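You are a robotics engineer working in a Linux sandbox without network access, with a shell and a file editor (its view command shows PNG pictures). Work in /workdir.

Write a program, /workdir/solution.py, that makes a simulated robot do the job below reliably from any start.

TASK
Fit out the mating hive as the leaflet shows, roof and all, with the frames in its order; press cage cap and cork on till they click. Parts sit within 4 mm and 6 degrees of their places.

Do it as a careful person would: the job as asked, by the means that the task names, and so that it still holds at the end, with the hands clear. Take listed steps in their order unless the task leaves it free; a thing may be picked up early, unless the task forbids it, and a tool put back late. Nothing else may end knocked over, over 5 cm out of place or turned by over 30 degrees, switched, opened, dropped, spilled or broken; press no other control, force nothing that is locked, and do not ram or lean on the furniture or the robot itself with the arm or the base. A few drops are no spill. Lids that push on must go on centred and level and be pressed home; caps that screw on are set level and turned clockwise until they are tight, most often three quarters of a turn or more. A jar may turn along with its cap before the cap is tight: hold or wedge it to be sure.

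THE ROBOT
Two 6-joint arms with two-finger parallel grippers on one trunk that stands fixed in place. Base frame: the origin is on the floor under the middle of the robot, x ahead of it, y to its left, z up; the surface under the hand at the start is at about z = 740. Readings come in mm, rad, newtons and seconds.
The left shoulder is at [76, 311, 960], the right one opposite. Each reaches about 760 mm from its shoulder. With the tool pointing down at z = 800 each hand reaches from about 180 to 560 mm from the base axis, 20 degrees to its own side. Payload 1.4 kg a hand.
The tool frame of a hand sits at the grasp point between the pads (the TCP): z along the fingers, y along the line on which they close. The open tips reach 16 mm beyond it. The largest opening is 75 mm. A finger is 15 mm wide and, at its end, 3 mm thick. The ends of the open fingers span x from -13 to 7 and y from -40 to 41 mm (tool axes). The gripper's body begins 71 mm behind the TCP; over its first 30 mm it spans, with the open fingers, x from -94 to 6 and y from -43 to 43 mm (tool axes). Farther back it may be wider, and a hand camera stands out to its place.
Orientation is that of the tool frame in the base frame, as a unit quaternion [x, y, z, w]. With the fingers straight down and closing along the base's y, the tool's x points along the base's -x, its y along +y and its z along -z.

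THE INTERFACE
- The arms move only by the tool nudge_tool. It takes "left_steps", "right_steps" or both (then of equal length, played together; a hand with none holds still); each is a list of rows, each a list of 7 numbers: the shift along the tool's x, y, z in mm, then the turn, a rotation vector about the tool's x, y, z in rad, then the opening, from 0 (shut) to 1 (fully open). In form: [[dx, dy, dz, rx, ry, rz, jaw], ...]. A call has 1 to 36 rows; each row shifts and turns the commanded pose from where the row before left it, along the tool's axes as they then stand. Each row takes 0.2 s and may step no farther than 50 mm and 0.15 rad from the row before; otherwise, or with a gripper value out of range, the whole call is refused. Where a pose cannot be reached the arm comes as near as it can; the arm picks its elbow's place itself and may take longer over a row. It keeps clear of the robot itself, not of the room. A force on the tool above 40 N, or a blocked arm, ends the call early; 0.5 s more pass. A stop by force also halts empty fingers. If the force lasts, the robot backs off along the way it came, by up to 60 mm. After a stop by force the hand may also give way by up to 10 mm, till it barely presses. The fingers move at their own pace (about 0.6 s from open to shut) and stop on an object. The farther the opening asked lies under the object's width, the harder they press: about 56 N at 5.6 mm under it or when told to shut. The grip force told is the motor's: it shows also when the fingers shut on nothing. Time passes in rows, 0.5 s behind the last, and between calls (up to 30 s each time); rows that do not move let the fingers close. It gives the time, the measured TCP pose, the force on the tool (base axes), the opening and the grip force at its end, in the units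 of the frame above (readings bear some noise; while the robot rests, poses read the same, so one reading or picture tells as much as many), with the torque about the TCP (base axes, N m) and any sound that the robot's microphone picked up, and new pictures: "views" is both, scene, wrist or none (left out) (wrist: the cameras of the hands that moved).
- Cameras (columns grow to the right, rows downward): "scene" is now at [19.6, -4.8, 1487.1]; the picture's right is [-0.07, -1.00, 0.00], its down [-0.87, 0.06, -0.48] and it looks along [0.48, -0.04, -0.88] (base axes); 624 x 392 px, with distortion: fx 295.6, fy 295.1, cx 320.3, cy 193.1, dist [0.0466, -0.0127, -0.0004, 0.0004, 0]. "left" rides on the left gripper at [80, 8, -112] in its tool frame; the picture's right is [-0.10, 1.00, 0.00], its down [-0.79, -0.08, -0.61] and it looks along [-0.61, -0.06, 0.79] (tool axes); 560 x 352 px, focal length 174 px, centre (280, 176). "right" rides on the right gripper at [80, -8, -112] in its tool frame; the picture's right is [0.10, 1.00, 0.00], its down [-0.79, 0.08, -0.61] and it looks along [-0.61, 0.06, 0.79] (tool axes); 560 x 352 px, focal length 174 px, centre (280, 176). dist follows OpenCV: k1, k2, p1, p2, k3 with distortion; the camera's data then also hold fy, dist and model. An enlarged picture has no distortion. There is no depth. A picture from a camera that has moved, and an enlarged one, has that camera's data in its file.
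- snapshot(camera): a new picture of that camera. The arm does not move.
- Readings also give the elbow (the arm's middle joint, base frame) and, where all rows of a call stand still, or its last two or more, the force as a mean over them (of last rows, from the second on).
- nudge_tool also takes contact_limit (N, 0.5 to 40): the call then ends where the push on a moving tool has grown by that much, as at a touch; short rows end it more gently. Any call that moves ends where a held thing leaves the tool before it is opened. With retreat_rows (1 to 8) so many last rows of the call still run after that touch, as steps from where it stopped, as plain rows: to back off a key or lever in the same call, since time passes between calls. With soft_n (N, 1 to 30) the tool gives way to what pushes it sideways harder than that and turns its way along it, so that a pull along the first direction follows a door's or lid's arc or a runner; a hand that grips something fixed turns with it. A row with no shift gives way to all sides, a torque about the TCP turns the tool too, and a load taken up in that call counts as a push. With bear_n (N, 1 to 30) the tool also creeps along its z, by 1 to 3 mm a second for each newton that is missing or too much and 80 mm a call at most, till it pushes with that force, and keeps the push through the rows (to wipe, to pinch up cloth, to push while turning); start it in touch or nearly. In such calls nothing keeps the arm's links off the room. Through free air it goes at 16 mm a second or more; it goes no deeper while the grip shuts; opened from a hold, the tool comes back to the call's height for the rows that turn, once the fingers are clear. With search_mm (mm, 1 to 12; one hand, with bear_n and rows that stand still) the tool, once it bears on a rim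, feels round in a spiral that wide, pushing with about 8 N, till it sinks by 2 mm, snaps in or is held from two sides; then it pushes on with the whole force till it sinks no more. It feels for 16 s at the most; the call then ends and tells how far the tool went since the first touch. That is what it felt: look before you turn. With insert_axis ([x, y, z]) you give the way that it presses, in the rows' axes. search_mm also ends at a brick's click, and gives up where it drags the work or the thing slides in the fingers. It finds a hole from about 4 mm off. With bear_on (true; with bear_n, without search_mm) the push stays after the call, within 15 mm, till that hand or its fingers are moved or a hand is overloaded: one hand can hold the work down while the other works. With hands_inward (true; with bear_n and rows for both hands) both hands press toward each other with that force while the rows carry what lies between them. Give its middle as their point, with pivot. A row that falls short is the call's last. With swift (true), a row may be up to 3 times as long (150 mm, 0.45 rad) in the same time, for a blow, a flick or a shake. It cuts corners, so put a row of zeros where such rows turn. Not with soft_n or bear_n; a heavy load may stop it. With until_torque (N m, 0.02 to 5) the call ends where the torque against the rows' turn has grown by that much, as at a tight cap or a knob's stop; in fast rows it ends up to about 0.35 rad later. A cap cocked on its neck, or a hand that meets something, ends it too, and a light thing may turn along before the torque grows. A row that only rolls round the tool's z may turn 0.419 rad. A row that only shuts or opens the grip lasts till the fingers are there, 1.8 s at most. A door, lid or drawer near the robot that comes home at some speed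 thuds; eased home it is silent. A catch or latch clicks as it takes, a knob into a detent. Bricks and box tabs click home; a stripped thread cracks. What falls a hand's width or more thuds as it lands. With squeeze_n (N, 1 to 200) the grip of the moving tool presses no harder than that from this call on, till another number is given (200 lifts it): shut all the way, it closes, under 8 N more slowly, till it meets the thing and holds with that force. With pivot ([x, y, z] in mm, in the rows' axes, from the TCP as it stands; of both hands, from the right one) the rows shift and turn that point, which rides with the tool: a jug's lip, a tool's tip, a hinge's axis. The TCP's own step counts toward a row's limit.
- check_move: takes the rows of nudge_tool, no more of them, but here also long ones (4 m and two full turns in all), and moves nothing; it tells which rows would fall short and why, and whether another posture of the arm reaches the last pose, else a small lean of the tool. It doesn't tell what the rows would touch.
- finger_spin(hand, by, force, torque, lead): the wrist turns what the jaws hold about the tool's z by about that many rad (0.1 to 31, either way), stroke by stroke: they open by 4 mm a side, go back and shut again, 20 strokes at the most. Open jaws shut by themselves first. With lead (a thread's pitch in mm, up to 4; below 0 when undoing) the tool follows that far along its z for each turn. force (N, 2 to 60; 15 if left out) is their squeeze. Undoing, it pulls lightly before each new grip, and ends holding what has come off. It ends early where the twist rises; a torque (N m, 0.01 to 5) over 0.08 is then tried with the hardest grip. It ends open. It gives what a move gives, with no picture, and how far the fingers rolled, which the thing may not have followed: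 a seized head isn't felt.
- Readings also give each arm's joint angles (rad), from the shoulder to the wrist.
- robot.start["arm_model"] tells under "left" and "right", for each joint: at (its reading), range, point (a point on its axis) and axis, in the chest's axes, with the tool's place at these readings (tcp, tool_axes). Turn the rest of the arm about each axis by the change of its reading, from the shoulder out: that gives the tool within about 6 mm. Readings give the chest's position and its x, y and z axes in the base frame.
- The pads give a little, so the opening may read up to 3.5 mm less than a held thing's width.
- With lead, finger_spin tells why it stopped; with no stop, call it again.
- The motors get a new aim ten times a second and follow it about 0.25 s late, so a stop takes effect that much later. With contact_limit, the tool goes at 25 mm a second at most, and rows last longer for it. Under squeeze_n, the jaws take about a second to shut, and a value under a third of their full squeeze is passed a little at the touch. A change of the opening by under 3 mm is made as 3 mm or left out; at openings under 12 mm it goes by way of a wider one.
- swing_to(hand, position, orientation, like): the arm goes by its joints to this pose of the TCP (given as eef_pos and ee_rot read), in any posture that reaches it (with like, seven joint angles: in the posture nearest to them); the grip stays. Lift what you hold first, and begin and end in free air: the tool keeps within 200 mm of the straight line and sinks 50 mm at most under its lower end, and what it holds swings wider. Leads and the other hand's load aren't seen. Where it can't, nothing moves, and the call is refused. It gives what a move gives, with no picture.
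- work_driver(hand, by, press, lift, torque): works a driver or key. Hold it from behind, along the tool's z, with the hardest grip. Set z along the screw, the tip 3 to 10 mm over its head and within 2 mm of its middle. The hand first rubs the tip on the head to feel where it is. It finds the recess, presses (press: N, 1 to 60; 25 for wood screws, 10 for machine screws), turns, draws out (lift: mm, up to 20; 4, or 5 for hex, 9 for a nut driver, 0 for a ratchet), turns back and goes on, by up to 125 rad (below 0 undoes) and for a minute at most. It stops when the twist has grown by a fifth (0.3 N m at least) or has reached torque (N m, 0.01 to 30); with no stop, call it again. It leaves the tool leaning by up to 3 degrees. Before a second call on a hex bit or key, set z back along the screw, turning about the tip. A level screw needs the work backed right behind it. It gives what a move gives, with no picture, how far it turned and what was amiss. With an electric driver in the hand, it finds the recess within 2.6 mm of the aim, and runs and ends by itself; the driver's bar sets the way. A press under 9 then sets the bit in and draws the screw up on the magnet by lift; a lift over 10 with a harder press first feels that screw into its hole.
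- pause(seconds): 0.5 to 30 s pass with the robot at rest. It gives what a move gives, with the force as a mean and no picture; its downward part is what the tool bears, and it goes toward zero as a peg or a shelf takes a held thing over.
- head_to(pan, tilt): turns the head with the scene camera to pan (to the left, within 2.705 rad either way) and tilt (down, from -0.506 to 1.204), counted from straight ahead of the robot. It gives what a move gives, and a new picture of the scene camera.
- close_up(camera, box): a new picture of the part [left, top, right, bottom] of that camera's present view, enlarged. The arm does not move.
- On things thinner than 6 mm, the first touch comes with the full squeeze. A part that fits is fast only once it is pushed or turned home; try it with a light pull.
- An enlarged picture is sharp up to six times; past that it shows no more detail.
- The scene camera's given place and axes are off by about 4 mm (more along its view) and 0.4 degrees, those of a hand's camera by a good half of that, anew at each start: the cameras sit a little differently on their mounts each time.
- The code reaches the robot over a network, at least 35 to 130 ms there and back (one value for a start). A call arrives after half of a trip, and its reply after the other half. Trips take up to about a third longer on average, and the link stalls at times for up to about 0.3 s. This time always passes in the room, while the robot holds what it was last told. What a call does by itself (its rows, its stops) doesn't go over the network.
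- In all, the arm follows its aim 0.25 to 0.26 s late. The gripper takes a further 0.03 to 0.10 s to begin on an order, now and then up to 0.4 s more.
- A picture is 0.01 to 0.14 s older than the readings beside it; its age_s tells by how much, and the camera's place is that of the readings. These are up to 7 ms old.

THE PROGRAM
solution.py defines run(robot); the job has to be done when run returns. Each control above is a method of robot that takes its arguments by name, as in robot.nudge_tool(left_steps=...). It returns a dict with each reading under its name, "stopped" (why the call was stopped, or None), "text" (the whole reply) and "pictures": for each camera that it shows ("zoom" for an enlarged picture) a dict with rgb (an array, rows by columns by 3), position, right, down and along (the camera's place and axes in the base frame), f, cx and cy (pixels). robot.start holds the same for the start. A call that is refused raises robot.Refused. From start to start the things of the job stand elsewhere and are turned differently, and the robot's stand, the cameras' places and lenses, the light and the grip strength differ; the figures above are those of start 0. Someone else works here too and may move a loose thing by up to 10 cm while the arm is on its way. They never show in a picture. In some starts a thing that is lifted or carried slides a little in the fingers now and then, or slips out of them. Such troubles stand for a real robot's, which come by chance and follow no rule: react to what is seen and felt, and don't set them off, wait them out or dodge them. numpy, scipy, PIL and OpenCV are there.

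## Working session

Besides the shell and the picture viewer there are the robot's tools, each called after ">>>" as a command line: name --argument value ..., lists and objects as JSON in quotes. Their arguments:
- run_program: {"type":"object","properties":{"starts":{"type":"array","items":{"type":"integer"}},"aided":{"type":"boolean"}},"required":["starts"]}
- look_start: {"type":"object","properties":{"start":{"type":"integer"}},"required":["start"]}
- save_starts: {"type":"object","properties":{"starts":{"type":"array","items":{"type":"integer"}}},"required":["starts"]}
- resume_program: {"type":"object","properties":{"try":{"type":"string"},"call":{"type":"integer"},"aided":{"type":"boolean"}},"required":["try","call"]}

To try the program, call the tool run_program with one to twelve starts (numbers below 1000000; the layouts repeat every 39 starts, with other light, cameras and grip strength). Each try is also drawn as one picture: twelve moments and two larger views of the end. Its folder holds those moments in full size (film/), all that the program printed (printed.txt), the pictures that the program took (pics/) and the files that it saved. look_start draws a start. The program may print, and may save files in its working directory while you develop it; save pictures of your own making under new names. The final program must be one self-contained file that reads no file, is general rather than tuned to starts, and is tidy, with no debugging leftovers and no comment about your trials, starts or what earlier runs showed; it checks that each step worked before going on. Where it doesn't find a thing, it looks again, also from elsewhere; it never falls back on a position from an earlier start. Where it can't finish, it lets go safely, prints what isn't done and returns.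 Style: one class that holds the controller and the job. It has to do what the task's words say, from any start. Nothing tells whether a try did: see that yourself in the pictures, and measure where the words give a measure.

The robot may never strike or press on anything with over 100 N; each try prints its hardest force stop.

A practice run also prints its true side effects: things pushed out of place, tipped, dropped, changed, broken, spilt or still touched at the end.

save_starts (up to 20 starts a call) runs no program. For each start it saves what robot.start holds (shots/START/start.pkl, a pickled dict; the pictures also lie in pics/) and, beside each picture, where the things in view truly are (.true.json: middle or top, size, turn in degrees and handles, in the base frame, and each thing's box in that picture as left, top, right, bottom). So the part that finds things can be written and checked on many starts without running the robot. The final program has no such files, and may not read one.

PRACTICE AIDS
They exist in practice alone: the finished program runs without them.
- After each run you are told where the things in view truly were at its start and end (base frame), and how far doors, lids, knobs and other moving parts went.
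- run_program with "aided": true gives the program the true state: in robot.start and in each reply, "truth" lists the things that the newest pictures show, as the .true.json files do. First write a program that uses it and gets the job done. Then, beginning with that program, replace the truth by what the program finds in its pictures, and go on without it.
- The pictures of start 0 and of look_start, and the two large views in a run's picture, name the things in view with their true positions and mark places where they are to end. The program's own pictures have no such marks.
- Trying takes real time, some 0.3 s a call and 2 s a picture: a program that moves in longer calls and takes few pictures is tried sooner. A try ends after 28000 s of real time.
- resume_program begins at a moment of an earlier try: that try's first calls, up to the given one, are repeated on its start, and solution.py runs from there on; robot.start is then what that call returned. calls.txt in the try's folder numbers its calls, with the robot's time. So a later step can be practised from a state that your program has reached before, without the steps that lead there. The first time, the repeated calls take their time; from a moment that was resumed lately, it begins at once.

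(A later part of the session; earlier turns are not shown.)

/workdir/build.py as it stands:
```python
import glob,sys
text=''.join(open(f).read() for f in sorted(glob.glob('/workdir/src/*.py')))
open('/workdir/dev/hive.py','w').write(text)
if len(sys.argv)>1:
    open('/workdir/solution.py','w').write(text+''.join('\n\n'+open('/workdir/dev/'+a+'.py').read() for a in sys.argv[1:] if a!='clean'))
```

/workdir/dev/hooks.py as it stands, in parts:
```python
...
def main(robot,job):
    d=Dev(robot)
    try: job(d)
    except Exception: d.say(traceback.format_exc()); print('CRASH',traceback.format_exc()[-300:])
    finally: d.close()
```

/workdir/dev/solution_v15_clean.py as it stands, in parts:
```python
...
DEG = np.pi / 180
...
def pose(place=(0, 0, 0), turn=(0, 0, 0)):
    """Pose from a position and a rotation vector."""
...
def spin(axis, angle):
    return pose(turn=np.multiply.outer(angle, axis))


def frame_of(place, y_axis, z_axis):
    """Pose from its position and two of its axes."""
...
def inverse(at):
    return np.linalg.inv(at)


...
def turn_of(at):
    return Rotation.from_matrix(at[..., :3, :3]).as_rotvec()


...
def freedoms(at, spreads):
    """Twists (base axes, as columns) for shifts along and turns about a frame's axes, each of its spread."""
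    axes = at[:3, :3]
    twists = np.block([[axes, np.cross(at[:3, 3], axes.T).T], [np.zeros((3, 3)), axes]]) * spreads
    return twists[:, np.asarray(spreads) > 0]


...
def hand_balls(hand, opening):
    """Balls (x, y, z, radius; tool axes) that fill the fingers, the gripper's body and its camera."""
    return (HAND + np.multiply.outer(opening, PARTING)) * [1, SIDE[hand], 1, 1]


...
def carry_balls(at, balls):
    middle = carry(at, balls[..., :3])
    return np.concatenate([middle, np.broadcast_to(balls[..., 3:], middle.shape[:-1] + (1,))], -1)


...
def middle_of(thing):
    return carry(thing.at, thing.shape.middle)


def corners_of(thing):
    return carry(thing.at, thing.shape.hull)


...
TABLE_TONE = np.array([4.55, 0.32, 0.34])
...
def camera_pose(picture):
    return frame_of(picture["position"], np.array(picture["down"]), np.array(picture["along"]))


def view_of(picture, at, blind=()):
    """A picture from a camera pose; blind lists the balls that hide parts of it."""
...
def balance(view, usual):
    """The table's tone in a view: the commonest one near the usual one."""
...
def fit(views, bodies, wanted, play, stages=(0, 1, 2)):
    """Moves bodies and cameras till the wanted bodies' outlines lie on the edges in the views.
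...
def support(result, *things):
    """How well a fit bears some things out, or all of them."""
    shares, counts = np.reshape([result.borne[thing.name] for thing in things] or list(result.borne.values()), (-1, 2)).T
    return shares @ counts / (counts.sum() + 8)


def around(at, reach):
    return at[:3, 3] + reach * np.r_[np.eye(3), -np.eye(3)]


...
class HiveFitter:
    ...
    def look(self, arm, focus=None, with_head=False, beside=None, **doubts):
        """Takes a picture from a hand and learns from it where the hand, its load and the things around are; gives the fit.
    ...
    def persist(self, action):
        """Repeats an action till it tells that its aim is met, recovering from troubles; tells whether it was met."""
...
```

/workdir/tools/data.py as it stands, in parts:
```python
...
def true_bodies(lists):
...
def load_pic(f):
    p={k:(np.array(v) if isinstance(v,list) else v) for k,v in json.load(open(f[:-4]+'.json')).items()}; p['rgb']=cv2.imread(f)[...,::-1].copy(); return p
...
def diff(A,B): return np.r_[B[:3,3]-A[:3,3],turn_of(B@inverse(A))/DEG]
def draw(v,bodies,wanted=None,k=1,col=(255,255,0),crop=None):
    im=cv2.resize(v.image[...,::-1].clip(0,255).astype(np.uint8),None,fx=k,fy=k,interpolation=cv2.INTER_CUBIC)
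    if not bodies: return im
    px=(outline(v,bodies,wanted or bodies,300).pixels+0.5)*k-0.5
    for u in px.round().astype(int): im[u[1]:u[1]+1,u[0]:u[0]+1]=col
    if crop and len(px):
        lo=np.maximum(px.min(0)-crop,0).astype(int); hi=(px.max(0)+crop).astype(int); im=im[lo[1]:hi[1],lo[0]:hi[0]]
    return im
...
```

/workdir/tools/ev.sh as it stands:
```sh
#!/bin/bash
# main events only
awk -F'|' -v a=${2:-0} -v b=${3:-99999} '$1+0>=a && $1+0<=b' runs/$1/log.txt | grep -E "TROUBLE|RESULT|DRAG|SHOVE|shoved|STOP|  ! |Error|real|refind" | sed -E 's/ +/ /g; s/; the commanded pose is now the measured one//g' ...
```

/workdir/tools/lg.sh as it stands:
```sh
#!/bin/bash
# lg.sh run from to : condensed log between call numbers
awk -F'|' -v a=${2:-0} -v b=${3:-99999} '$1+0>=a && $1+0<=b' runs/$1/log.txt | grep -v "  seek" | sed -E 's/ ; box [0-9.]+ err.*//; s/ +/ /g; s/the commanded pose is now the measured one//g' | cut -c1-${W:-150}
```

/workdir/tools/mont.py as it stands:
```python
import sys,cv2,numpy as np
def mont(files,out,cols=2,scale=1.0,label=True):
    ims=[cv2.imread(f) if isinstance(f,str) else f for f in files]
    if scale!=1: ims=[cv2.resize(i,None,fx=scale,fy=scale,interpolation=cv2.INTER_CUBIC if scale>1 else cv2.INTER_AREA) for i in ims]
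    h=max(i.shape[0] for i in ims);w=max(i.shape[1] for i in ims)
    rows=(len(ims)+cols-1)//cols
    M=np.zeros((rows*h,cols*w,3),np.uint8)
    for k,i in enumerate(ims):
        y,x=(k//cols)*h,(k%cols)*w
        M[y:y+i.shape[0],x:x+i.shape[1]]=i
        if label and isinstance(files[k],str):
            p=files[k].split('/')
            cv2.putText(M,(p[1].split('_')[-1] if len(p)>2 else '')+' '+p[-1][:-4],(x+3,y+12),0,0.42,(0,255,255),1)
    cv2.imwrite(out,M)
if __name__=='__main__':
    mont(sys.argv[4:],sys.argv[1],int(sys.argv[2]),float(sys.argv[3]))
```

View /workdir/view/a.png

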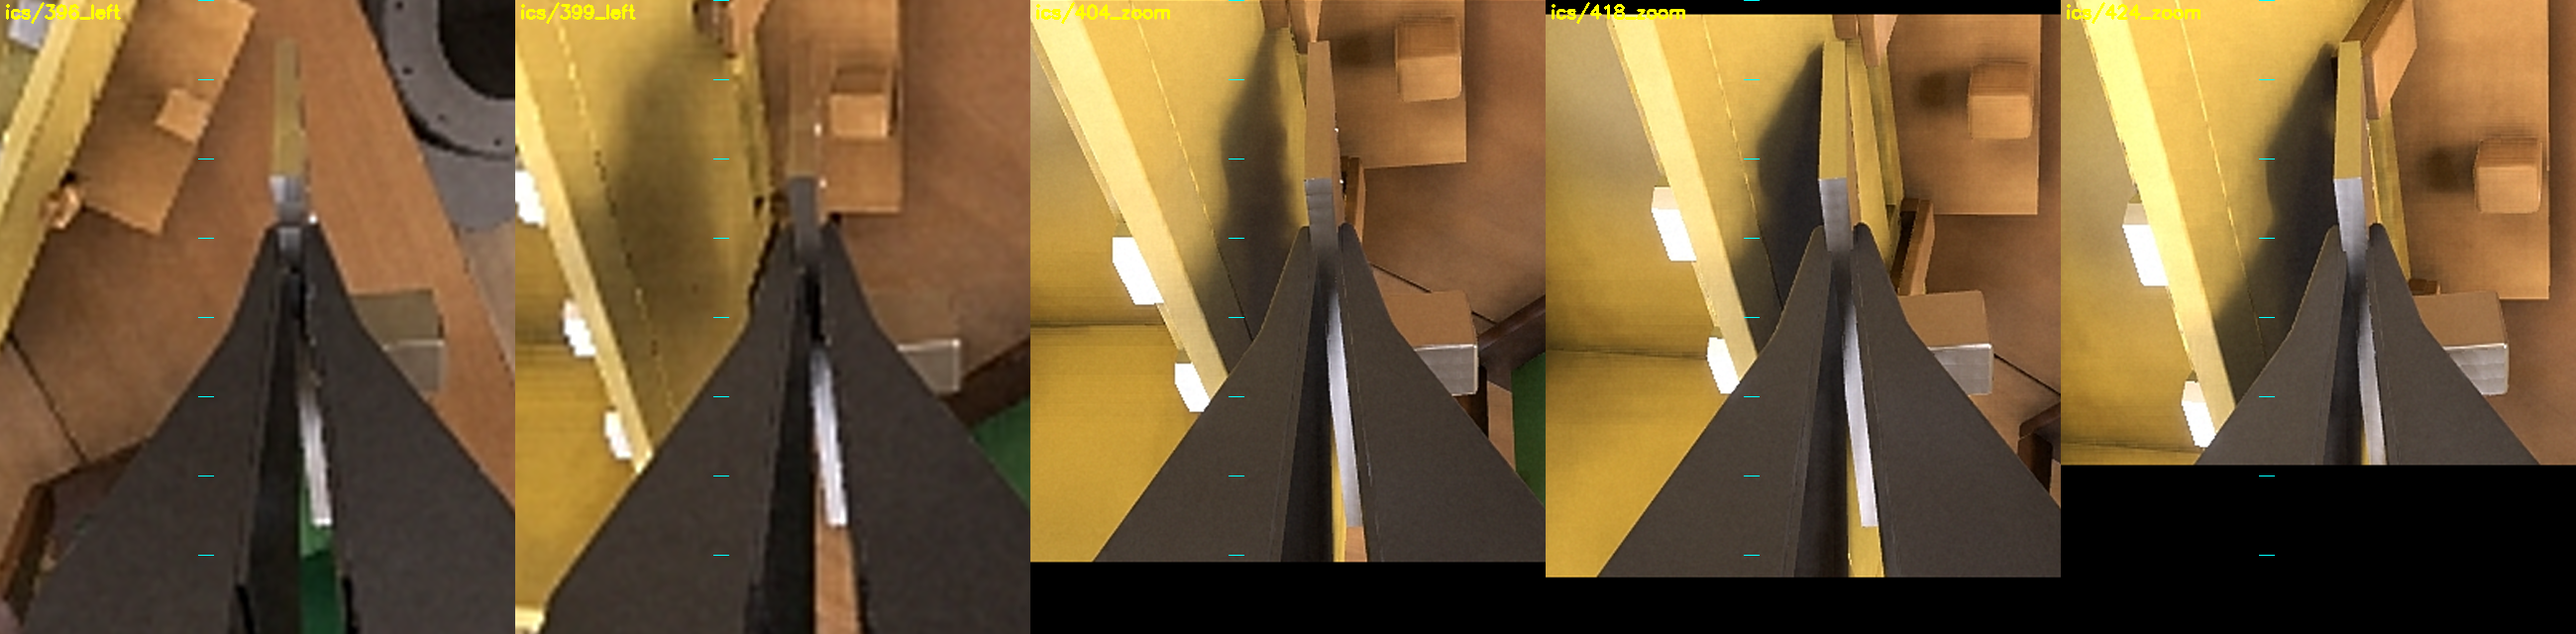

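```bash
cd /workdir; cat tools/st.py tools/data.py | cut -c1-220; sed -n 1,94p src/40_fit.py; sed -n 80,140p dev/hooks.py | cut -c1-260; ls dev
```

```text
from mock import *
from top import top
def restore(S,verbose=True):
    m=Mock(0,verbose); m.things={n:Record(**{**vars(body(k,at,n)),'base':b}) for n,(k,at,b) in S['things'].items()}; m.ground,m.clicked,m.head=S['ground'],S['clicked'],S['head']
    for h,a in S['arms'].items(): vars(m.arms[h]).update({**a,'lens':m.arms[h].lens,'held':a['held'] and m.things[a['held']]})
    return m
def state(run,n): return pickle.load(open(f'/workdir/runs/{run}/state{n}.pkl','rb'))
def data(run): return pickle.load(open(f'/workdir/runs/{run}/data.pkl','rb'))
import sys; sys.path[:0]=['/workdir/dev','/workdir/tools']
import pickle,glob,json,time,os
import hive
from hive import *
from mont import mont
np.set_printoptions(precision=2,suppress=True,linewidth=170)
KIND={'hive box':'box','mouse guard':'guard','frame feeder':'feeder','feeder float':'float','queen cage':'cage','cage cap':'cap','feed cork':'cork','hive roof':'roof','frame rack':'rack'}
def true_body(t):
    k=KIND.get(t['name'],t['name'])
    if k not in SHAPES: return None
    S=SHAPES[k]; R=spin(Z,t['yaw']*DEG)@spin(X,t['tilt']*DEG if k=='guard' else 0)
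    at=pose(t['centre'])@R@pose(-S.middle)
    if k=='leaflet': return body(k,pose(np.r_[t['centre'][:2],740])@spin(Z,t['yaw']*DEG)@pose([0,-3.5,0],[-26.8*DEG,0,0]))
    if t['tilt']==0: at[2,3]=t['foot_top_z'][0]
    elif k=='guard' and t['tilt']==60: at[2,3]-=carry(at,S.hull)[:,2].min()-740
    return body(k,at)
def true_bodies(lists):
    out=[]
    for L in lists:
        for t in L or []:
            b=true_body(t)
            if b is None: continue
            if any(o.kind==b.kind and (b.kind!='brood frame' or np.linalg.norm(o.at[:3,3]-b.at[:3,3])<15) for o in out): continue
            if any(o.kind==b.kind for o in out): b.name+=' 2'
            out.append(b)
    return out
def shots_truth(s): return [json.load(open(f))['things'] for f in glob.glob(f'/workdir/shots/{s%39}/pics/*.true.json')]
def load_pic(f):
    p={k:(np.array(v) if isinstance(v,list) else v) for k,v in json.load(open(f[:-4]+'.json')).items()}; p['rgb']=cv2.imread(f)[...,::-1].copy(); return p
SETS={int(d.split('start')[1]):d for d in sorted(glob.glob('/workdir/runs/010_*')+glob.glob('/workdir/runs/013_*'))}
def load(s):
    d=SETS[s]; f=d+'/data.pkl'; D=pickle.load(open(f,'rb')) if os.path.exists(f) else dict(wrist=[],scene=dict(truth=[]))
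    D['mosaic']=stitch([load_pic(d+'/pics/%03d_zoom.png'%k) for k in range(4,10)])
    D['bodies']=true_bodies([D['scene']['truth']]+shots_truth(s)+[w[2]['truth'] for w in D['wrist']]+[D.get('leaf',{}).get('truth')])
    return D
def read(r,h):
    return pose(r[h+'_eef_pos'],Rotation.from_quat(r[h+'_ee_rot']).as_rotvec())
def diff(A,B): return np.r_[B[:3,3]-A[:3,3],turn_of(B@inverse(A))/DEG]
def draw(v,bodies,wanted=None,k=1,col=(255,255,0),crop=None):
    im=cv2.resize(v.image[...,::-1].clip(0,255).astype(np.uint8),None,fx=k,fy=k,interpolation=cv2.INTER_CUBIC)
    if not bodies: return im
    px=(outline(v,bodies,wanted or bodies,300).pixels+0.5)*k-0.5
    for u in px.round().astype(int): im[u[1]:u[1]+1,u[0]:u[0]+1]=col
    if crop and len(px):
        lo=np.maximum(px.min(0)-crop,0).astype(int); hi=(px.max(0)+crop).astype(int); im=im[lo[1]:hi[1],lo[0]:hi[0]]
    return im
FLAT=lambda b,s=3,a=1.5:freedoms(pose(b.at[:3,3]),[s,s,0,0,0,a*DEG])
def fitted_views(s,D=None):
    D=D or load(s); HF=pickle.load(open('/workdir/dev/headfit.pkl','rb')); WF=pickle.load(open('/workdir/dev/wristfit.pkl','rb'))
    B=[body(k,at,n) for k,n,at in HF[s][1]]; V=[view_of(D['mosaic'],HF[s][0])]; V[0].cam='scene'
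    for (h,T,r),w in zip(D['wrist'],WF[s] if s!=12 else []):
        V.append(view_of(r['pictures'][h],w[3],carry_balls(w[2],hand_balls(h,75))+[0,0,0,3])); V[-1].cam=h
    for v in V: v.table=balance(v,TABLE_TONE)
    return B,V
def rays_of(v,px): return unit(np.c_[(px-v.centre)/v.f,np.ones(len(px))])@v.at[:3,:3].T

def layout(s):
    B=true_bodies(shots_truth(s)) if s not in SETS else load(s)['bodies']
    W={b.name.replace('brood frame 2','second brood frame'):b for b in B}
    for n,b in W.items(): b.name=n
    return W
def layouts():
    f='/workdir/dev/layouts.pkl'
    if not os.path.exists(f): pickle.dump([{n:(b.kind,b.at) for n,b in layout(s).items()} for s in range(39)],open(f,'wb'))
    return [{n:body(k,at,n) for n,(k,at) in L.items()} for L in pickle.load(open(f,'rb'))]
# ---------------------------------------------------------------- fitting shapes to pictures

TONES = np.array([[0.33, 0.45, 0.22], [1.0, -1.0, 0.0], [0.25, 0.35, -0.6]])  # from the logs of red, green, blue
WELL_BORNE = 0.42
SWELLING = 0.3
TABLE_TONE = np.array([4.55, 0.32, 0.34])
PAINT_TONES, PAINT_SPREADS = np.split(np.array(list(COLOURS.values())), 2, axis=1)


def tones(colours):
    return np.log(colours.clip(0) + 8) @ TONES.T


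def tone_of(paint, normal):
    return PAINT_TONES[paint] + (1 - normal[..., 2:].clip(0)) * SIDE_SHADE


def camera_pose(picture):
    return frame_of(picture["position"], np.array(picture["down"]), np.array(picture["along"]))


def view_of(picture, at, blind=()):
    """A picture from a camera pose; blind lists the balls that hide parts of it."""
    blind = np.reshape(blind, (-1, 4))
    return Record(at=at, f=picture["f"], centre=np.array([picture["cx"], picture["cy"]]) - 0.5,
                  size=np.array(picture["rgb"].shape[1::-1]), table=TABLE_TONE,
                  blind=blind[np.linalg.norm(blind[:, :3] - at[:3, 3], axis=1) > 65],
                  image=cv2.GaussianBlur(picture["rgb"].astype(np.float32), (0, 0), 0.7))


def balance(view, usual):
    """The table's tone in a view: the commonest one near the usual one."""
    spots = np.array(list(product(np.arange(260, 860, 12), np.arange(-560, 560, 12), [TABLE])))
    seen = tones(sample(view.image, project(view, spots[in_sight(view, spots)])[0]))
    tone = usual
    for _ in range(8):
        weights = np.exp(-0.5 * (((seen - tone) / [0.25, 0.035, 0.035]) ** 2).sum(1))
        tone = (weights @ seen + 40 * usual) / (weights.sum() + 40)
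    return tone


def project(view, points):
    """Pixels and depths of points."""
    local = carry(inverse(view.at), points)
    return view.centre + view.f * local[..., :2] / local[..., 2:].clip(1), local[..., 2]


def rays_of(view, pixels):
    return unit(np.c_[(pixels - view.centre) / view.f, np.ones(len(pixels))]) @ view.at[:3, :3].T


def sample(image, pixels):
    flat = pixels.reshape(-1, 2).astype(np.float32)
    rows = np.pad(flat, ((0, 1024 - len(flat) % 1024), (0, 0))).reshape(-1, 1024, 2)
    values = cv2.remap(image, rows, None, cv2.INTER_LINEAR, borderMode=cv2.BORDER_REPLICATE)
    return values.reshape(-1, *image.shape[2:])[:len(flat)].reshape(pixels.shape[:-1] + image.shape[2:])


def cast(eye, rays, bodies):
    """What unit rays from an eye meet first: distance, number of the body (-1 for none), paint and normal."""
    count = len(rays)
    far, who, paint, normal = np.full(count, 1e5), np.full(count, -1), np.zeros(count, int), np.tile(Z, (count, 1))
    for number, thing in enumerate(bodies):
        origin, local = carry(inverse(thing.at), eye), rays @ thing.at[:3, :3]
        offsets = thing.shape.middles - origin
        beyond = (offsets ** 2).sum(1) - (thing.shape.halves ** 2).sum(1)
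        close = (offsets @ local.T > np.sqrt(beyond.clip(0))[:, None]) | (beyond < 0)[:, None]
        for index in np.flatnonzero(close.any(1)):
            part, which = thing.shape.pieces[index], np.flatnonzero(close[index])
            slope = local[which] @ part.planes[:, :3].T + 1e-12
            cuts = -(part.planes[:, :3] @ origin + part.planes[:, 3]) / slope
            entries = np.where(slope < 0, cuts, -1e9)
            entry = entries.max(1)
            hit = (entry > 1) & (entry < np.minimum(np.where(slope < 0, 1e9, cuts).min(1), far[which]))
            which = which[hit]
            far[which], who[which], paint[which] = entry[hit], number, part.paint
            normal[which] = part.planes[entries[hit].argmax(1), :3] @ thing.at[:3, :3].T
    return far, who, paint, normal


def in_sight(view, points, border=4):
    """Whether points lie in the picture and behind none of its blind balls."""
    pixels, depth = project(view, points)
    offsets, middles = points - view.at[:3, 3], view.blind[:, :3] - view.at[:3, 3]
    along = unit(offsets) @ middles.T
    hidden = (((middles ** 2).sum(1) - along ** 2 < view.blind[:, 3] ** 2) & (along > 0)
              & (along < np.linalg.norm(offsets, axis=-1, keepdims=True) + view.blind[:, 3]))
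    return (depth > 25) & ((pixels > border) & (pixels < view.size - border)).all(-1) & ~hidden.any(-1)


def in_the_dark(points, bodies):
    """Whether points lie deep in the feeder, where nothing can be made out."""
    return np.any([(np.abs(carry(inverse(thing.at), points) - 30 * Z) < (20, 55, 32)).all(-1)
                   for thing in bodies if thing.kind == "feeder"], axis=0)
        if first: s.leaf()
        return ok
    def leaf(s):
        if 'leaflet' in s.things:
            p=s.order('close_up',camera='scene',box=box_around(s.head,corners_of(s.things['leaflet']),2,6))['pictures']['zoom']; cv2.imwrite('leaf.png',p['rgb'][...,::-1])
    def persist(s,action):
        def logged():
            pickle.dump(s.state(),open('state%d.pkl'%s.n,'wb'))
            try: return action()
            except RuntimeError as e: s.say('TROUBLE',e); raise
        return super().persist(logged)
    def close(s):
        pickle.dump(dict(log=s.log,looks=s.looks),open('data.pkl','wb')); pickle.dump(s.alltruth,open('alltruth.pkl','wb')); s.say('real %.0f cpu %.0f'%(time.time()-s.t0,time.process_time()))
def main(robot,job):
    d=Dev(robot)
    try: job(d)
    except Exception: d.say(traceback.format_exc()); print('CRASH',traceback.format_exc()[-300:])
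    finally: d.close()
__pycache__
exp1.py
exp2.py
exp3.py
exp4.py
exp5.py
exp_ctl.py
exp_draw.py
exp_probe.py
full.py
grounds.pkl
headfit.pkl
hive.py
hooks.py
kin.py
layouts.pkl
layouts2.pkl
parts.py
solution_v15_clean.py
src_v1
src_v10
src_v11
src_v12
src_v13
src_v14
src_v15
src_v2
src_v3
src_v4
src_v5
src_v6
src_v7
src_v8
src_v9
surv.py
vis.py
wristfit.pkl
```

```bash
cd /workdir/tools; export OMP_NUM_THREADS=1; cat > g10.py <<'EOF'
from data import *
TR=[eval(l) for l in open('/workdir/runs/040_start247/printed.txt') if l.startswith("{'name")]
def world():
    B=true_bodies([TR]); return B,{b.name:b for b in B}
def views(h,s):
    V=[]
    for f in (h,s):
        p=load_pic(f); v=view_of(p,camera_pose(p)); v.raw=p['rgb']; V.append(v)
    return V
def blind(V):
    mount=pose((80,8,-112))@frame_of((0,0,0),np.array([-.79,-.08,-.61]),np.array([-.61,-.06,.79]))
    tool=V[0].at@inverse(mount); b=carry_balls(tool,hand_balls('left',3))+[0,0,0,2]
    for v in V: v.blind=b[np.linalg.norm(b[:,:3]-v.at[:3,3],axis=1)>65]; v.table=balance(v,TABLE_TONE)
def rel(W):
    r=inverse(W['box'].at)@W['guard'].at; return np.r_[r[:3,3]-[0,-81,26],turn_of(r)/DEG]
R='/workdir/runs/039_start247/pics/'; Q='/workdir/runs/040_start247/pics/'
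B,W=world(); V=views(Q+'424_zoom.png',Q+'425_zoom.png'); blind(V)
scen=[W['box'],W['landing board']]
def cams(V,w=1):
    for _ in range(2):
        r=fit(V[:1],[b for b in B if b.name!='guard'],scen,[([V[0]],freedoms(pose(V[0].at[:3,3]+120*V[0].at[:3,2]),np.array([6,6,6,2*DEG,2*DEG,2*DEG])*w))]); blind(V)
    r2=fit(V[1:],[b for b in B if b.name!='guard'],scen+[W['float']],[([V[1]],freedoms(V[1].at,[3,3,5,.4*DEG,.4*DEG,.4*DEG]))]); return support(r),support(r2)
print(cams(V)); g=W['guard']; m=middle_of(g)
g.at=pose(m)@spin(W['box'].at[:3,1],-4*DEG)@pose(-m)@g.at; print('true-ish',rel(W))
r=fit(V,B,[g],[([g],freedoms(pose(m),[1,1,1,2*DEG,2*DEG,2*DEG]))]); print('fit',rel(W),support(r),middle_of(g)-m)
G=inverse(V[0].at)@g.at; ims=[]
def show(V):
    for v in V: w=Record(**{**vars(v),'image':v.raw.astype(np.float32)}); ims.append(draw(w,B,[W['box'],W['guard'],W['landing board']],k=1.7))
show(V); off=V[0].at@inverse(camera_pose(load_pic(Q+'424_zoom.png'))); print('cam off',diff(camera_pose(load_pic(Q+'424_zoom.png')),V[0].at))
for h,s in (('418','419'),('411','412'),('404','405')):
    V=views(R+h+'_zoom.png',R+s+'_zoom.png'); a0=V[0].at; V[0].at=off@V[0].at; blind(V); c=cams(V,.4); g.at=V[0].at@G; print(h,np.round(c,2),rel(W),'cam off',diff(a0,V[0].at))
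    if h=='418': show(V)
mont(ims,'/workdir/view/a.png',2)
EOF
python3 g10.py
```

```text
(np.float64(0.4993692540608381), np.float64(0.4982076210938006))
true-ish [13.89  0.26 36.09 14.1  -4.35 -2.5 ]
fit [12.7   0.02 36.76 13.5  -2.38 -3.04] 0.5567680005251175 [0.33 0.29 0.93]
cam off [-8.68 -1.44 -2.98 -1.67 -1.82 -1.14]
418 [0.43 0.46] [ 7.79  0.7  52.83 13.19  7.12 -2.51] cam off [-6.97 -2.08 -4.28 -1.42 -1.6  -0.9 ]
411 [0.43 0.45] [14.2   0.25 52.26 13.29  6.93 -3.22] cam off [-9.24 -2.47 -3.67 -1.65 -1.58 -1.21]
404 [0.41 0.41] [ 2.62 -7.7  51.2   6.36 14.84 -2.34] cam off [-5.05 -1.47 -2.98 -1.87 -1.16 -0.79]
```

View /workdir/view/a.png

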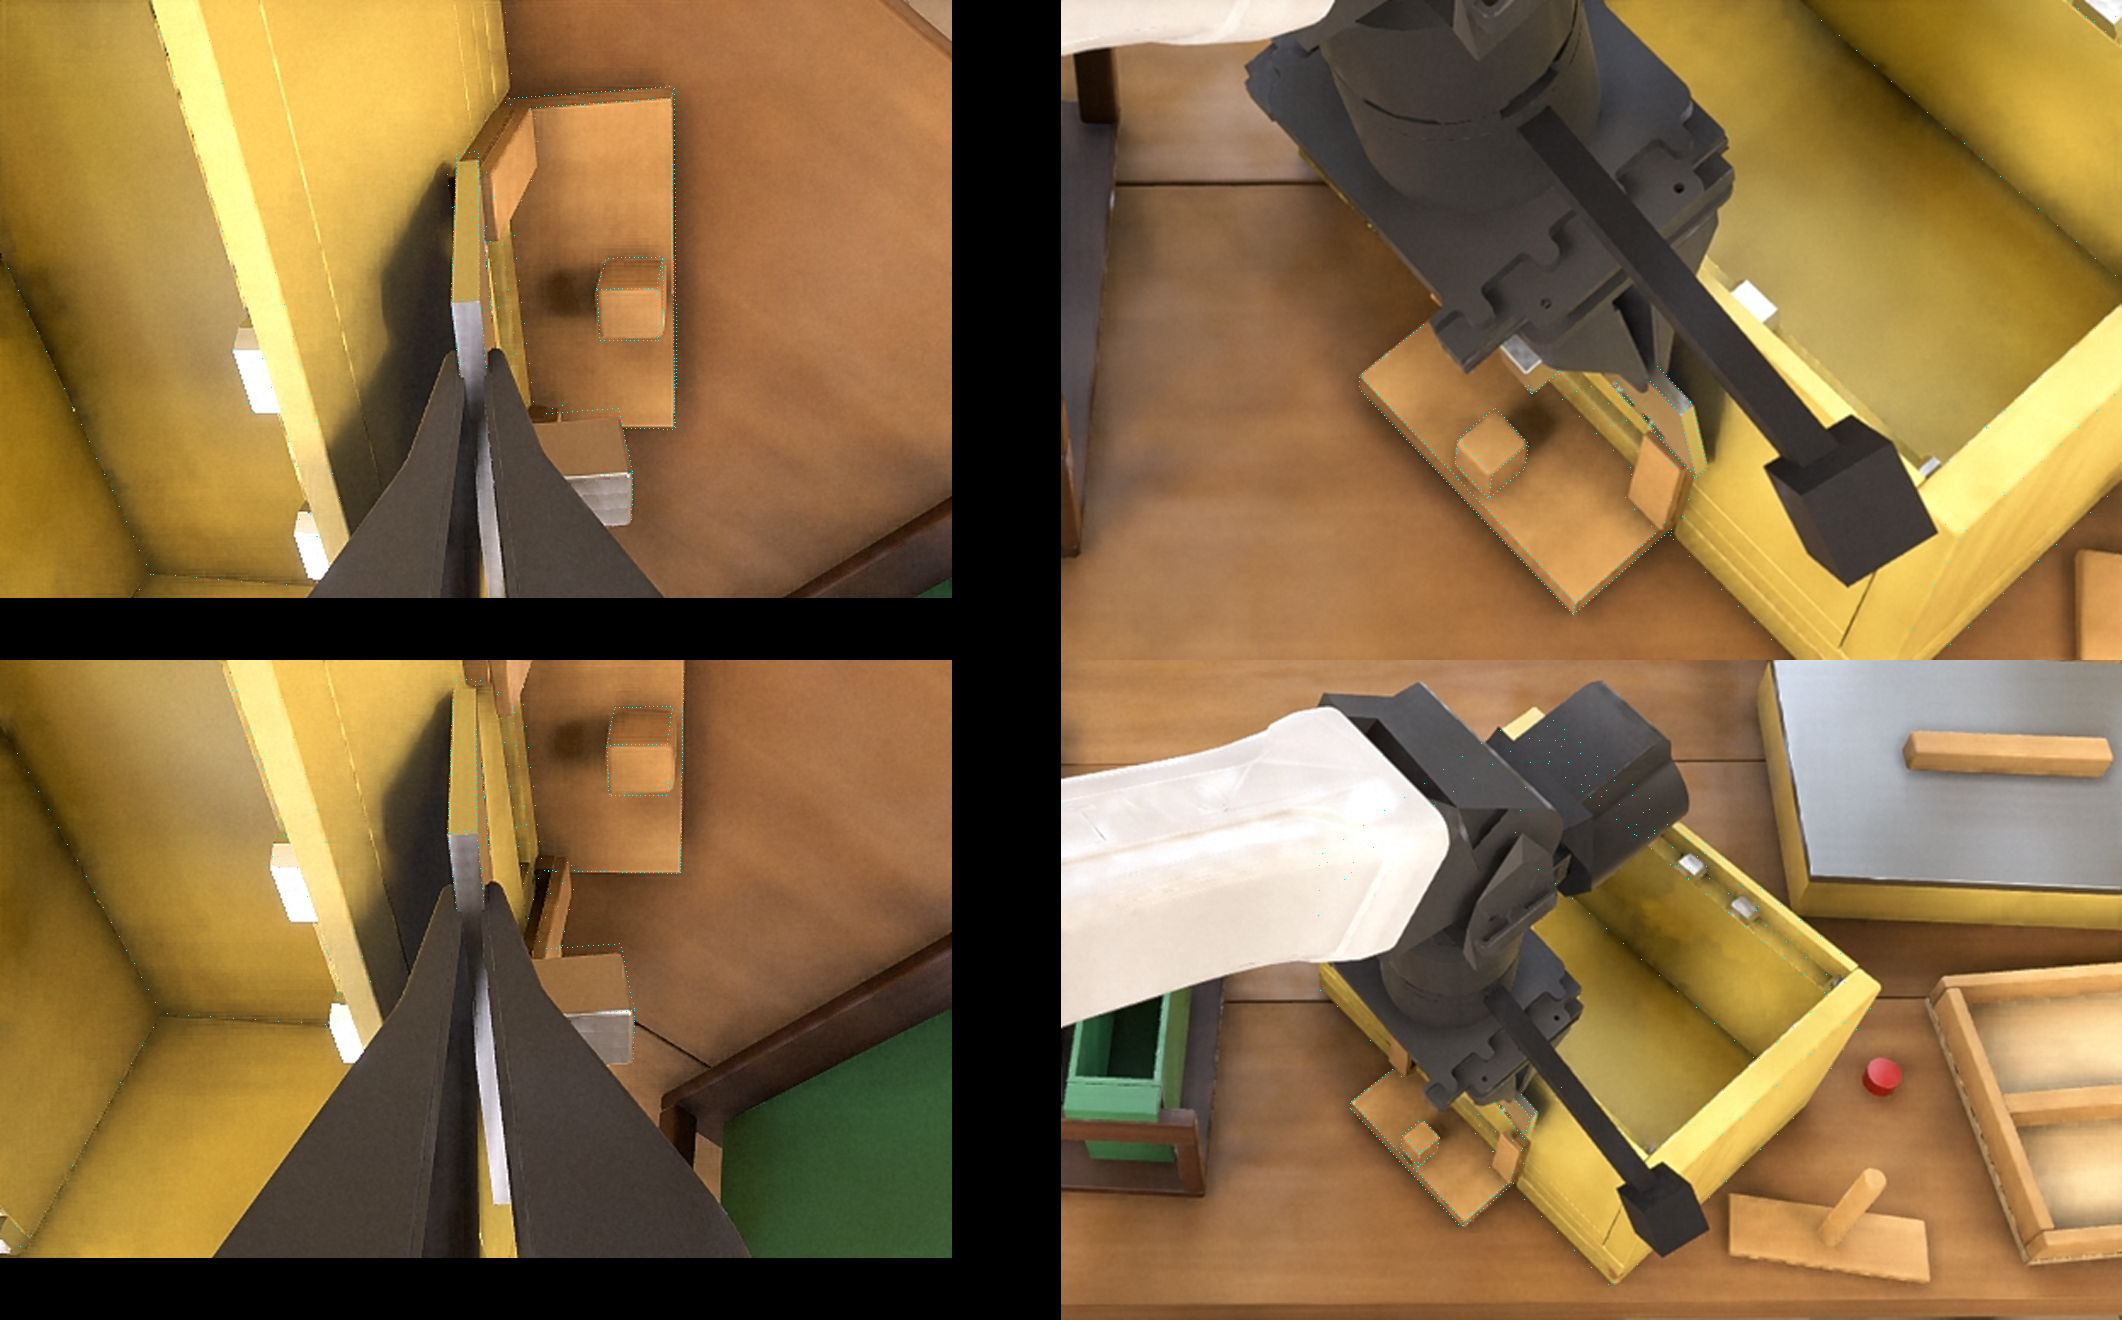

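```bash
cd /workdir; cat > dev/toguard.py <<'EOF'
def job(d):
    d.persist(d.survey); d.persist(d.place_box); orig=d.insert
    class Done(BaseException): pass
    def ins(arm,part,*a):
        orig(arm,part,*a)
        if part.name=='guard':
            d.look(arm,np.r_[corners_of(arm.held),around(arm.held.at,40)],with_head=True,unsure=d.things['box']); raise Done
    d.insert=ins
    try:
        for _ in range(3): d.persist(d.advance)
    except Done: pass
def run(robot): main(robot,job)
EOF
python3 build.py hooks toguard
```

```text
(no output)
```

>>> run_program --starts '[247,208,169,130]' --aided true

```text
start 247: the program ran to its end; ended at 584 s after 312 calls; force stops 0; side effects: mh guard is still touched; picture: runs/041_start247/film.png
truly, at the start (base frame, mm): hive box middle [441.0, -139.0, 807.0], turned -89.0 degrees; landing board middle [645.0, -6.0, 753.0], turned -58.0 degrees; mouse guard middle [533.0, 321.0, 745.0], turned 85.0 degrees; foundation frame middle [411.0, 220.0, 797.0], turned -93.0 degrees; brood frame middle [407.0, 141.0, 797.0], turned -93.0 degrees; brood frame middle [413.0, 260.0, 797.0], turned -93.0 degrees; honey frame middle [409.0, 181.0, 797.0], turned -93.0 degrees; frame feeder middle [405.0, 86.0, 797.0], turned -93.0 degrees; feeder float middle [307.0, -281.0, 782.0], turned 170.0 degrees; crown board middle [377.0, -499.0, 755.0], turned -85.0 degrees; queen cage middle [684.0, 184.0, 776.0], turned -144.0 degrees; hive roof middle [589.0, -441.0, 773.0], turned -93.0 degrees; cage cap middle [395.0, -334.0, 746.0], turned 27.0 degrees; feed cork middle [307.0, -56.0, 752.0], turned 55.0 degrees; frame rack middle [409.0, 171.0, 787.0], turned -93.0 degrees; parts block middle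 [600.0, 210.0, 752.0], turned -90.0 degrees
truly, at the end (base frame, mm): hive box middle [471.0, -154.0, 807.0], turned -127.0 degrees; landing board middle [410.0, -109.0, 759.0], turned -127.0 degrees; mouse guard middle [396.0, -97.0, 819.0], turned -127.0 degrees; foundation frame middle [408.0, 218.0, 797.0], turned -92.0 degrees; brood frame middle [405.0, 138.0, 797.0], turned -92.0 degrees; brood frame middle [410.0, 257.0, 797.0], turned -92.0 degrees; honey frame middle [407.0, 178.0, 797.0], turned -92.0 degrees; frame feeder middle [403.0, 83.0, 797.0], turned -92.0 degrees; feeder float middle [307.0, -281.0, 782.0], turned 170.0 degrees; crown board middle [377.0, -499.0, 755.0], turned -85.0 degrees; queen cage middle [684.0, 184.0, 776.0], turned -144.0 degrees; hive roof middle [589.0, -441.0, 773.0], turned -93.0 degrees; cage cap middle [395.0, -334.0, 746.0], turned 27.0 degrees; feed cork middle [577.0, 372.0, 752.0], turned 10.0 degrees; frame rack middle [406.0, 168.0, 787.0], turned -92.0 degrees; parts block middle [600.0, 210.0, 752.0], turned -90.0 degrees

start 208: the program ran to its end; ended at 579 s after 378 calls; force stops 0; side effects: mh guard is still touched; picture: runs/041_start208/film.png
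truly, at the start (base frame, mm): hive box middle [441.0, -139.0, 807.0], turned -89.0 degrees; landing board middle [645.0, -6.0, 753.0], turned -58.0 degrees; mouse guard middle [533.0, 321.0, 745.0], turned 85.0 degrees; foundation frame middle [411.0, 220.0, 797.0], turned -93.0 degrees; brood frame middle [407.0, 141.0, 797.0], turned -93.0 degrees; brood frame middle [413.0, 260.0, 797.0], turned -93.0 degrees; honey frame middle [409.0, 181.0, 797.0], turned -93.0 degrees; frame feeder middle [405.0, 86.0, 797.0], turned -93.0 degrees; feeder float middle [307.0, -281.0, 782.0], turned 170.0 degrees; crown board middle [377.0, -499.0, 755.0], turned -85.0 degrees; queen cage middle [684.0, 184.0, 776.0], turned -144.0 degrees; hive roof middle [589.0, -441.0, 773.0], turned -93.0 degrees; cage cap middle [395.0, -334.0, 746.0], turned 27.0 degrees; feed cork middle [307.0, -56.0, 752.0], turned 55.0 degrees; frame rack middle [409.0, 171.0, 787.0], turned -93.0 degrees; parts block middle [600.0, 210.0, 752.0], turned -90.0 degrees
truly, at the end (base frame, mm): hive box middle [477.0, -173.0, 807.0], turned -138.0 degrees; landing board middle [426.0, -117.0, 759.0], turned -138.0 degrees; mouse guard middle [412.0, -104.0, 820.0], turned -137.0 degrees; foundation frame middle [409.0, 216.0, 797.0], turned -93.0 degrees; brood frame middle [405.0, 137.0, 797.0], turned -93.0 degrees; brood frame middle [411.0, 256.0, 797.0], turned -93.0 degrees; honey frame middle [407.0, 176.0, 797.0], turned -93.0 degrees; frame feeder middle [402.0, 82.0, 797.0], turned -93.0 degrees; feeder float middle [307.0, -281.0, 782.0], turned 170.0 degrees; crown board middle [377.0, -499.0, 755.0], turned -85.0 degrees; queen cage middle [684.0, 184.0, 776.0], turned -144.0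 degrees; hive roof middle [589.0, -441.0, 773.0], turned -93.0 degrees; cage cap middle [395.0, -334.0, 746.0], turned 27.0 degrees; feed cork middle [554.0, 325.0, 752.0], turned 54.0 degrees; frame rack middle [407.0, 166.0, 787.0], turned -93.0 degrees; parts block middle [600.0, 210.0, 752.0], turned -90.0 degrees

start 169: the program ran to its end; ended at 648 s after 447 calls; force stops 0; side effects: mh guard is still touched; picture: runs/041_start169/film.png
truly, at the start (base frame, mm): hive box middle [441.0, -139.0, 807.0], turned -89.0 degrees; landing board middle [645.0, -6.0, 753.0], turned -58.0 degrees; mouse guard middle [533.0, 321.0, 745.0], turned 85.0 degrees; foundation frame middle [411.0, 220.0, 797.0], turned -93.0 degrees; brood frame middle [407.0, 141.0, 797.0], turned -93.0 degrees; brood frame middle [413.0, 260.0, 797.0], turned -93.0 degrees; honey frame middle [409.0, 181.0, 797.0], turned -93.0 degrees; frame feeder middle [405.0, 86.0, 797.0], turned -93.0 degrees; feeder float middle [307.0, -281.0, 782.0], turned 170.0 degrees; crown board middle [377.0, -499.0, 755.0], turned -85.0 degrees; queen cage middle [684.0, 184.0, 776.0], turned -144.0 degrees; hive roof middle [589.0, -441.0, 773.0], turned -93.0 degrees; cage cap middle [395.0, -334.0, 746.0], turned 27.0 degrees; feed cork middle [307.0, -56.0, 752.0], turned 55.0 degrees; frame rack middle [409.0, 171.0, 787.0], turned -93.0 degrees; parts block middle [600.0, 210.0, 752.0], turned -90.0 degrees
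truly, at the end (base frame, mm): hive box middle [459.0, -149.0, 807.0], turned -139.0 degrees; landing board middle [409.0, -93.0, 759.0], turned -139.0 degrees; mouse guard middle [397.0, -79.0, 819.0], turned -139.0 degrees; foundation frame middle [409.0, 218.0, 797.0], turned -93.0 degrees; brood frame middle [405.0, 138.0, 797.0], turned -93.0 degrees; brood frame middle [411.0, 257.0, 797.0], turned -93.0 degrees; honey frame middle [407.0, 178.0, 797.0], turned -93.0 degrees; frame feeder middle [403.0, 83.0, 797.0], turned -93.0 degrees; feeder float middle [307.0, -281.0, 782.0], turned 170.0 degrees; crown board middle [377.0, -499.0, 755.0], turned -85.0 degrees; queen cage middle [684.0, 184.0, 776.0], turned -144.0 degrees; hive roof middle [589.0, -441.0, 773.0], turned -93.0 degrees; cage cap middle [395.0, -334.0, 746.0], turned 27.0 degrees; frame rack middle [407.0, 168.0, 787.0], turned -93.0 degrees; parts block middle [600.0, 210.0, 752.0], turned -90.0 degrees; leaflet middle [845.0, -164.0, 873.0], turned -97.0 degrees
Trouble: the guard doesn't go in.

start 130: the program ran to its end; ended at 1231 s after 690 calls; force stops 0; side effects: mh guard is still touched; picture: runs/041_start130/film.png
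truly, at the start (base frame, mm): hive box middle [441.0, -139.0, 807.0], turned -89.0 degrees; landing board middle [645.0, -6.0, 753.0], turned -58.0 degrees; mouse guard middle [533.0, 321.0, 745.0], turned 85.0 degrees; foundation frame middle [411.0, 220.0, 797.0], turned -93.0 degrees; brood frame middle [407.0, 141.0, 797.0], turned -93.0 degrees; brood frame middle [413.0, 260.0, 797.0], turned -93.0 degrees; honey frame middle [409.0, 181.0, 797.0], turned -93.0 degrees; frame feeder middle [405.0, 86.0, 797.0], turned -93.0 degrees; feeder float middle [307.0, -281.0, 782.0], turned 170.0 degrees; crown board middle [377.0, -499.0, 755.0], turned -85.0 degrees; queen cage middle [684.0, 184.0, 776.0], turned -144.0 degrees; hive roof middle [589.0, -441.0, 773.0], turned -93.0 degrees; cage cap middle [395.0, -334.0, 746.0], turned 27.0 degrees; feed cork middle [307.0, -56.0, 752.0], turned 55.0 degrees; frame rack middle [409.0, 171.0, 787.0], turned -93.0 degrees; parts block middle [600.0, 210.0, 752.0], turned -90.0 degrees
truly, at the end (base frame, mm): hive box middle [532.0, -202.0, 807.0], turned -126.0 degrees; landing board middle [471.0, -156.0, 759.0], turned -126.0 degrees; mouse guard middle [456.0, -147.0, 819.0], turned -126.0 degrees; foundation frame middle [411.0, 220.0, 797.0], turned -93.0 degrees; brood frame middle [407.0, 141.0, 797.0], turned -93.0 degrees; brood frame middle [413.0, 260.0, 797.0], turned -93.0 degrees; honey frame middle [409.0, 181.0, 797.0], turned -93.0 degrees; frame feeder middle [337.0, 423.0, 787.0], turned -149.0 degrees; feeder float middle [307.0, -281.0, 782.0], turned 170.0 degrees; crown board middle [377.0, -499.0, 755.0], turned -85.0 degrees; queen cage middle [684.0, 184.0, 776.0], turned -144.0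 degrees; hive roof middle [616.0, -466.0, 773.0], turned -99.0 degrees; cage cap middle [395.0, -334.0, 746.0], turned 27.0 degrees; feed cork middle [546.0, 338.0, 752.0], turned 61.0 degrees; frame rack middle [409.0, 171.0, 787.0], turned -93.0 degrees; leaflet middle [845.0, -164.0, 873.0], turned -97.0 degrees
Trouble: the cork isn't between the fingers.
Trouble: the cork isn't between the fingers.
Trouble: the landing board isn't between the fingers.
Trouble: the landing board isn't between the fingers.
Trouble: the landing board isn't between the fingers.
Trouble: the landing board doesn't go in.
```

```bash
cd /workdir; cp dev/solution_v15_clean.py solution.py; for s in 247 208 169; do echo == $s; n=$(grep "PINCH guard" runs/041_start$s/log.txt | tail -1 | cut -d'|' -f1); W=170 tools/lg.sh 041_start$s $n 9999 | grep -v settle; done; W=170 tools/ev.sh 041_start130;  W=170 tools/ev.sh 041_start169
```

```text
== 247
260|512 look l [-1.1 -4.8 1.1] 0.58 landi 0.62 rel[0.7 -1.4 -0.1] tilt 2/1 TRUE[0.8 -80.3 6.5] y0
260|512 RESULT landing board True [1 -0.9 0] [0 0 0.6]
260|512 PINCH guard left cost 15.7 open [30 13] tool [35 -2 61] z [2 -9 -5] at [443 329 746]
262|521 look l [-1.4 3.7 -9] 0.53 guard 0.53 err[-6 8.9 1.2] tilt 60/60
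265|524 look l [-1 3.5 -1.8] 0.62 guard 0.70 err[-8.1 10.5 1.2] tilt 60/60
274|535 opening 3.0
275|538 show
278|545 look l [-9.6 0 0.1] grip[5 -2 0 -1 -2 0] 0.58 st0.53 guard 0.47 err[-1.7 7.2 3.5] tilt 22/21
281|547 look l [-5.8 -2.8 -4] grip[1 0 -1 0 -1 1] 0.60 st0.01 guard 0.34 rel[0.8 -1.7 1.8] tilt 13/13 TRUE[-2.5 -116.2 78.5] y0
285|553 look l [-4 2.5 -3.1] grip[0 2 0 1 2 0] 0.55 st0.00 guard 0.35 rel[1.4 -0.6 3.1] tilt 15/14 TRUE[-2.6 -91.2 65.5] y2
292|559 look l [-2.2 0.3 -2] grip[0 0 0 0 -1 0] 0.58 st0.00 guard 0.40 rel[0.6 -0.9 3.1] tilt 16/17 TRUE[1.6 -86.7 66.5] y1
299|565 look l [-1 -0.4 -0.5] grip[0 0 0 0 0 0] 0.59 st0.00 guard 0.43 rel[0.9 -0.7 2.2] tilt 16/17 TRUE[1.6 -86.7 67.5] y2
310|583 feed 6.7 [2.1 0.5 6.5 -0.3 -0.3 0] [5 -6 9]
312|583 look l [-1.5 0.8 -0.9] grip[2 1 -1 1 -2 0] 0.57 st0.01 guard 0.40 rel[-0.3 -1.1 2.7] tilt 14/13 TRUE[-0.4 -85.8 51.5] y0
312|583 real 780 cpu 171
== 208
296|483 look l [-2.7 2.2 0.8] 0.64 landi 0.67 rel[-0.2 -0.9 -0.1] tilt 2/1 TRUE[0.4 -80.2 6.5] y0
296|483 RESULT landing board True [0.7 -0.4 0] [0 0 0.3]
296|483 PINCH guard left cost 14.7 open [30 13] tool [35 -2 61] z [2 -9 -5] at [444 319 746]
298|491 look l [-1.5 5 -6.7] 0.55 guard 0.55 err[-0.9 0.9 1.2] tilt 60/60
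301|494 look l [-0.8 2.5 -2.2] 0.66 guard 0.73 err[-3.2 2 1.2] tilt 60/60
309|504 opening 2.7
310|507 show
313|513 look l [-6.2 -3.7 2] grip[2 -1 2 0 -1 -1] 0.59 st0.55 guard 0.50 err[-3.3 0 1.8] tilt 4/4
316|516 look l [-3.1 -1.3 -2.5] grip[-1 -1 0 0 0 1] 0.61 st0.01 guard 0.36 rel[-0.7 -0.4 1.2] tilt 13/13 TRUE[-2 -116.3 78.5] y-1
321|522 look l [-0.8 3.4 -2.4] grip[2 1 -1 1 -1 0] 0.59 st0.00 guard 0.46 rel[-1.2 -1.1 2.6] tilt 16/16 TRUE[0.2 -90 67.5] y2
328|528 look l [-1.6 0.1 -0.5] grip[1 0 0 0 -1 0] 0.60 st0.00 guard 0.44 rel[-0.5 -0.4 2.4] tilt 16/17 TRUE[1.5 -87.1 69.5] y2
335|533 look l [-1.9 -1 -0.9] grip[-1 0 0 0 2 0] 0.60 st0.00 guard 0.42 rel[-0.3 -0.7 2.2] tilt 15/15 TRUE[3.5 -86.2 68.5] y1
345|549 feed 10.6 [0.8 1.8 10.6 -0.1 0.4 -0.4] [-4 7 6]
351|553 look l [-2.3 -0.2 -1.1] grip[2 0 -1 0 -2 0] 0.60 st0.00 guard 0.42 rel[-1.1 -1.3 2.2] tilt 19/18 TRUE[2.9 -87 71.5] y2
358|558 look l [-2.6 -1.9 -0.7] grip[-1 0 2 0 0 0] 0.59 st0.00 guard 0.41 rel[-0.4 -0.6 0.1] tilt 18/17 TRUE[7.1 -86.8 65.5] y1
365|564 look l [-0.3 0.1 -0.3] grip[1 0 -2 0 0 0] 0.61 st0.00 guard 0.42 rel[-1.1 -1.1 2.7] tilt 17/16 TRUE[2.1 -86.3 67.5] y1
376|579 feed 1.9 [-3.4 -1.2 3.6 -0.6 1.1 -0.2] [-4 5 8]
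378|579 look l [2.2 1.4 1.7] grip[1 1 -1 1 -1 0] 0.63 st0.04 guard 0.41 rel[-1.6 -0.3 1.6] tilt 14/13 TRUE[2.1 -86.3 52.5] y1
378|579 real 738 cpu 115
== 169
406|594 PINCH guard left cost 13.2 open [30 13] tool [-32 -2 61] z [6 -6 -5] at [353 435 746]
408|600 look l [0.1 2.5 0.2] 0.58 guard 0.68 err[4.7 1 1.3] tilt 60/60
410|602 look l [0.1 -0.7 -0.1] 0.55 guard 0.75 err[6.2 -0.6 1.3] tilt 60/60
416|610 opening 2.9
420|619 look l [-0.5 -1.3 0.5] grip[-1 0 -1 -1 -1 0] 0.63 st0.37 guard 0.63 rel[-1.7 0.2 0.4] tilt 14/15 TRUE[-0.4 -117 80.5] y1
424|624 look l [-0.8 0.2 0.1] grip[1 0 0 0 -1 0] 0.65 st0.46 guard 0.67 rel[-2.3 -1.1 0.6] tilt 15/17 TRUE[0.3 -87.2 69.5] y1
430|628 look l [-0.4 -0.2 -0.7] grip[-2 0 -1 0 1 0] 0.65 st0.45 guard 0.66 rel[-1.3 -1.5 0.7] tilt 15/15 TRUE[2.3 -85 68.5] y0
437|634 look l [0.4 0.4 -0.2] grip[0 0 0 0 0 0] 0.65 st0.46 guard 0.67 rel[-1.1 -1.4 0.8] tilt 15/16 TRUE[-0.5 -85.2 68.5] y1
445|648 feed 4.6 [-1.7 -0.6 5.1 0.1 0.3 -0.1] [1 1 4]
447|648 look l [1 0.9 0.1] grip[1 0 0 0 -1 0] 0.66 st0.35 guard 0.65 rel[-2.5 -1.3 1] tilt 14/13 TRUE[0.9 -85.1 51.5] y0
447|648 real 867 cpu 119
43|194 STOP landing board [670 360 740]
77|265 SHOVE guard left [-64 49 0] [-37]
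98|314 refind guard 0.73 [0 0 0 0 0 0] err[-5 -4.3 1.2] tilt 60/60
98|314 shoved [-61 56 0] [-47]
98|314 SHOVE guard left [-6 15 0] [7]
112|340 shoved [-7 31 0] [16]
112|340 DRAG box [20 -20 0 0 0 -48]
130|380 DRAG box [0 20 0 0 0 12]
144|403 STOP cork [530 340 740]
159|440 TROUBLE the cork isn't between the fingers
171|451 refind cork 0.47 [25 -54 0 58 -12 13] err[-11.7 2.7 5.5] tilt 0/35
171|451 STOP cork [390 340 740]
188|483 TROUBLE the cork isn't between the fingers
200|494 refind cork 0.47 [9 34 0 -50 33 -4] err[-17.6 1.4 14.3] tilt 0/30
200|494 STOP cork [530 340 740]
247|572 TROUBLE the landing board isn't between the fingers
276|610 TROUBLE the landing board isn't between the fingers
304|648 TROUBLE the landing board isn't between the fingers
473|879 TROUBLE the landing board doesn't go in
499|923 refind roof 0.61 [20 -24 0 0 0 -4] err[-10.7 -0.8 0]
499|923 STOP landing board [350 -160 740]
599|1068 RESULT landing board True [-0.5 0 0] [0 0 0.7]
599|1068 STOP feeder [330 420 740]
630|1133 STOP guard [537 15 744]
690|1230 real 1502 cpu 289
23|53 STOP landing board [690 360 740]
55|106 SHOVE guard left [-96 44 0] [-12]
78|154 refind guard 0.56 [16 -68 0 0 0 101] err[7.2 2 1.2] tilt 60/60
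78|154 shoved [-82 4 0] [93]
78|154 DRAG box [40 20 0 0 0 -36]
98|192 DRAG box [-20 -40 0 0 0 -12]
111|214 STOP cork [550 320 740]
119|237 refind cork 0.34 [0 0 0 0 0 0] err[2 0.5 0]
140|268 STOP landing board [530 440 740]
215|374 RESULT landing board False [0.4 -4.2 0.1] [0 0 0.4]
219|376 refind landing board 0.28 [0 0 0 0 0 0] rel[-1.8 -3 -0.1] tilt 2/1 TRUE[1.4 -83.7 6.5] y1
240|401 RESULT landing board True [0.9 -0.4 0] [0 0 0.4]
382|562 TROUBLE the guard doesn't go in
447|648 real 867 cpu 119
```

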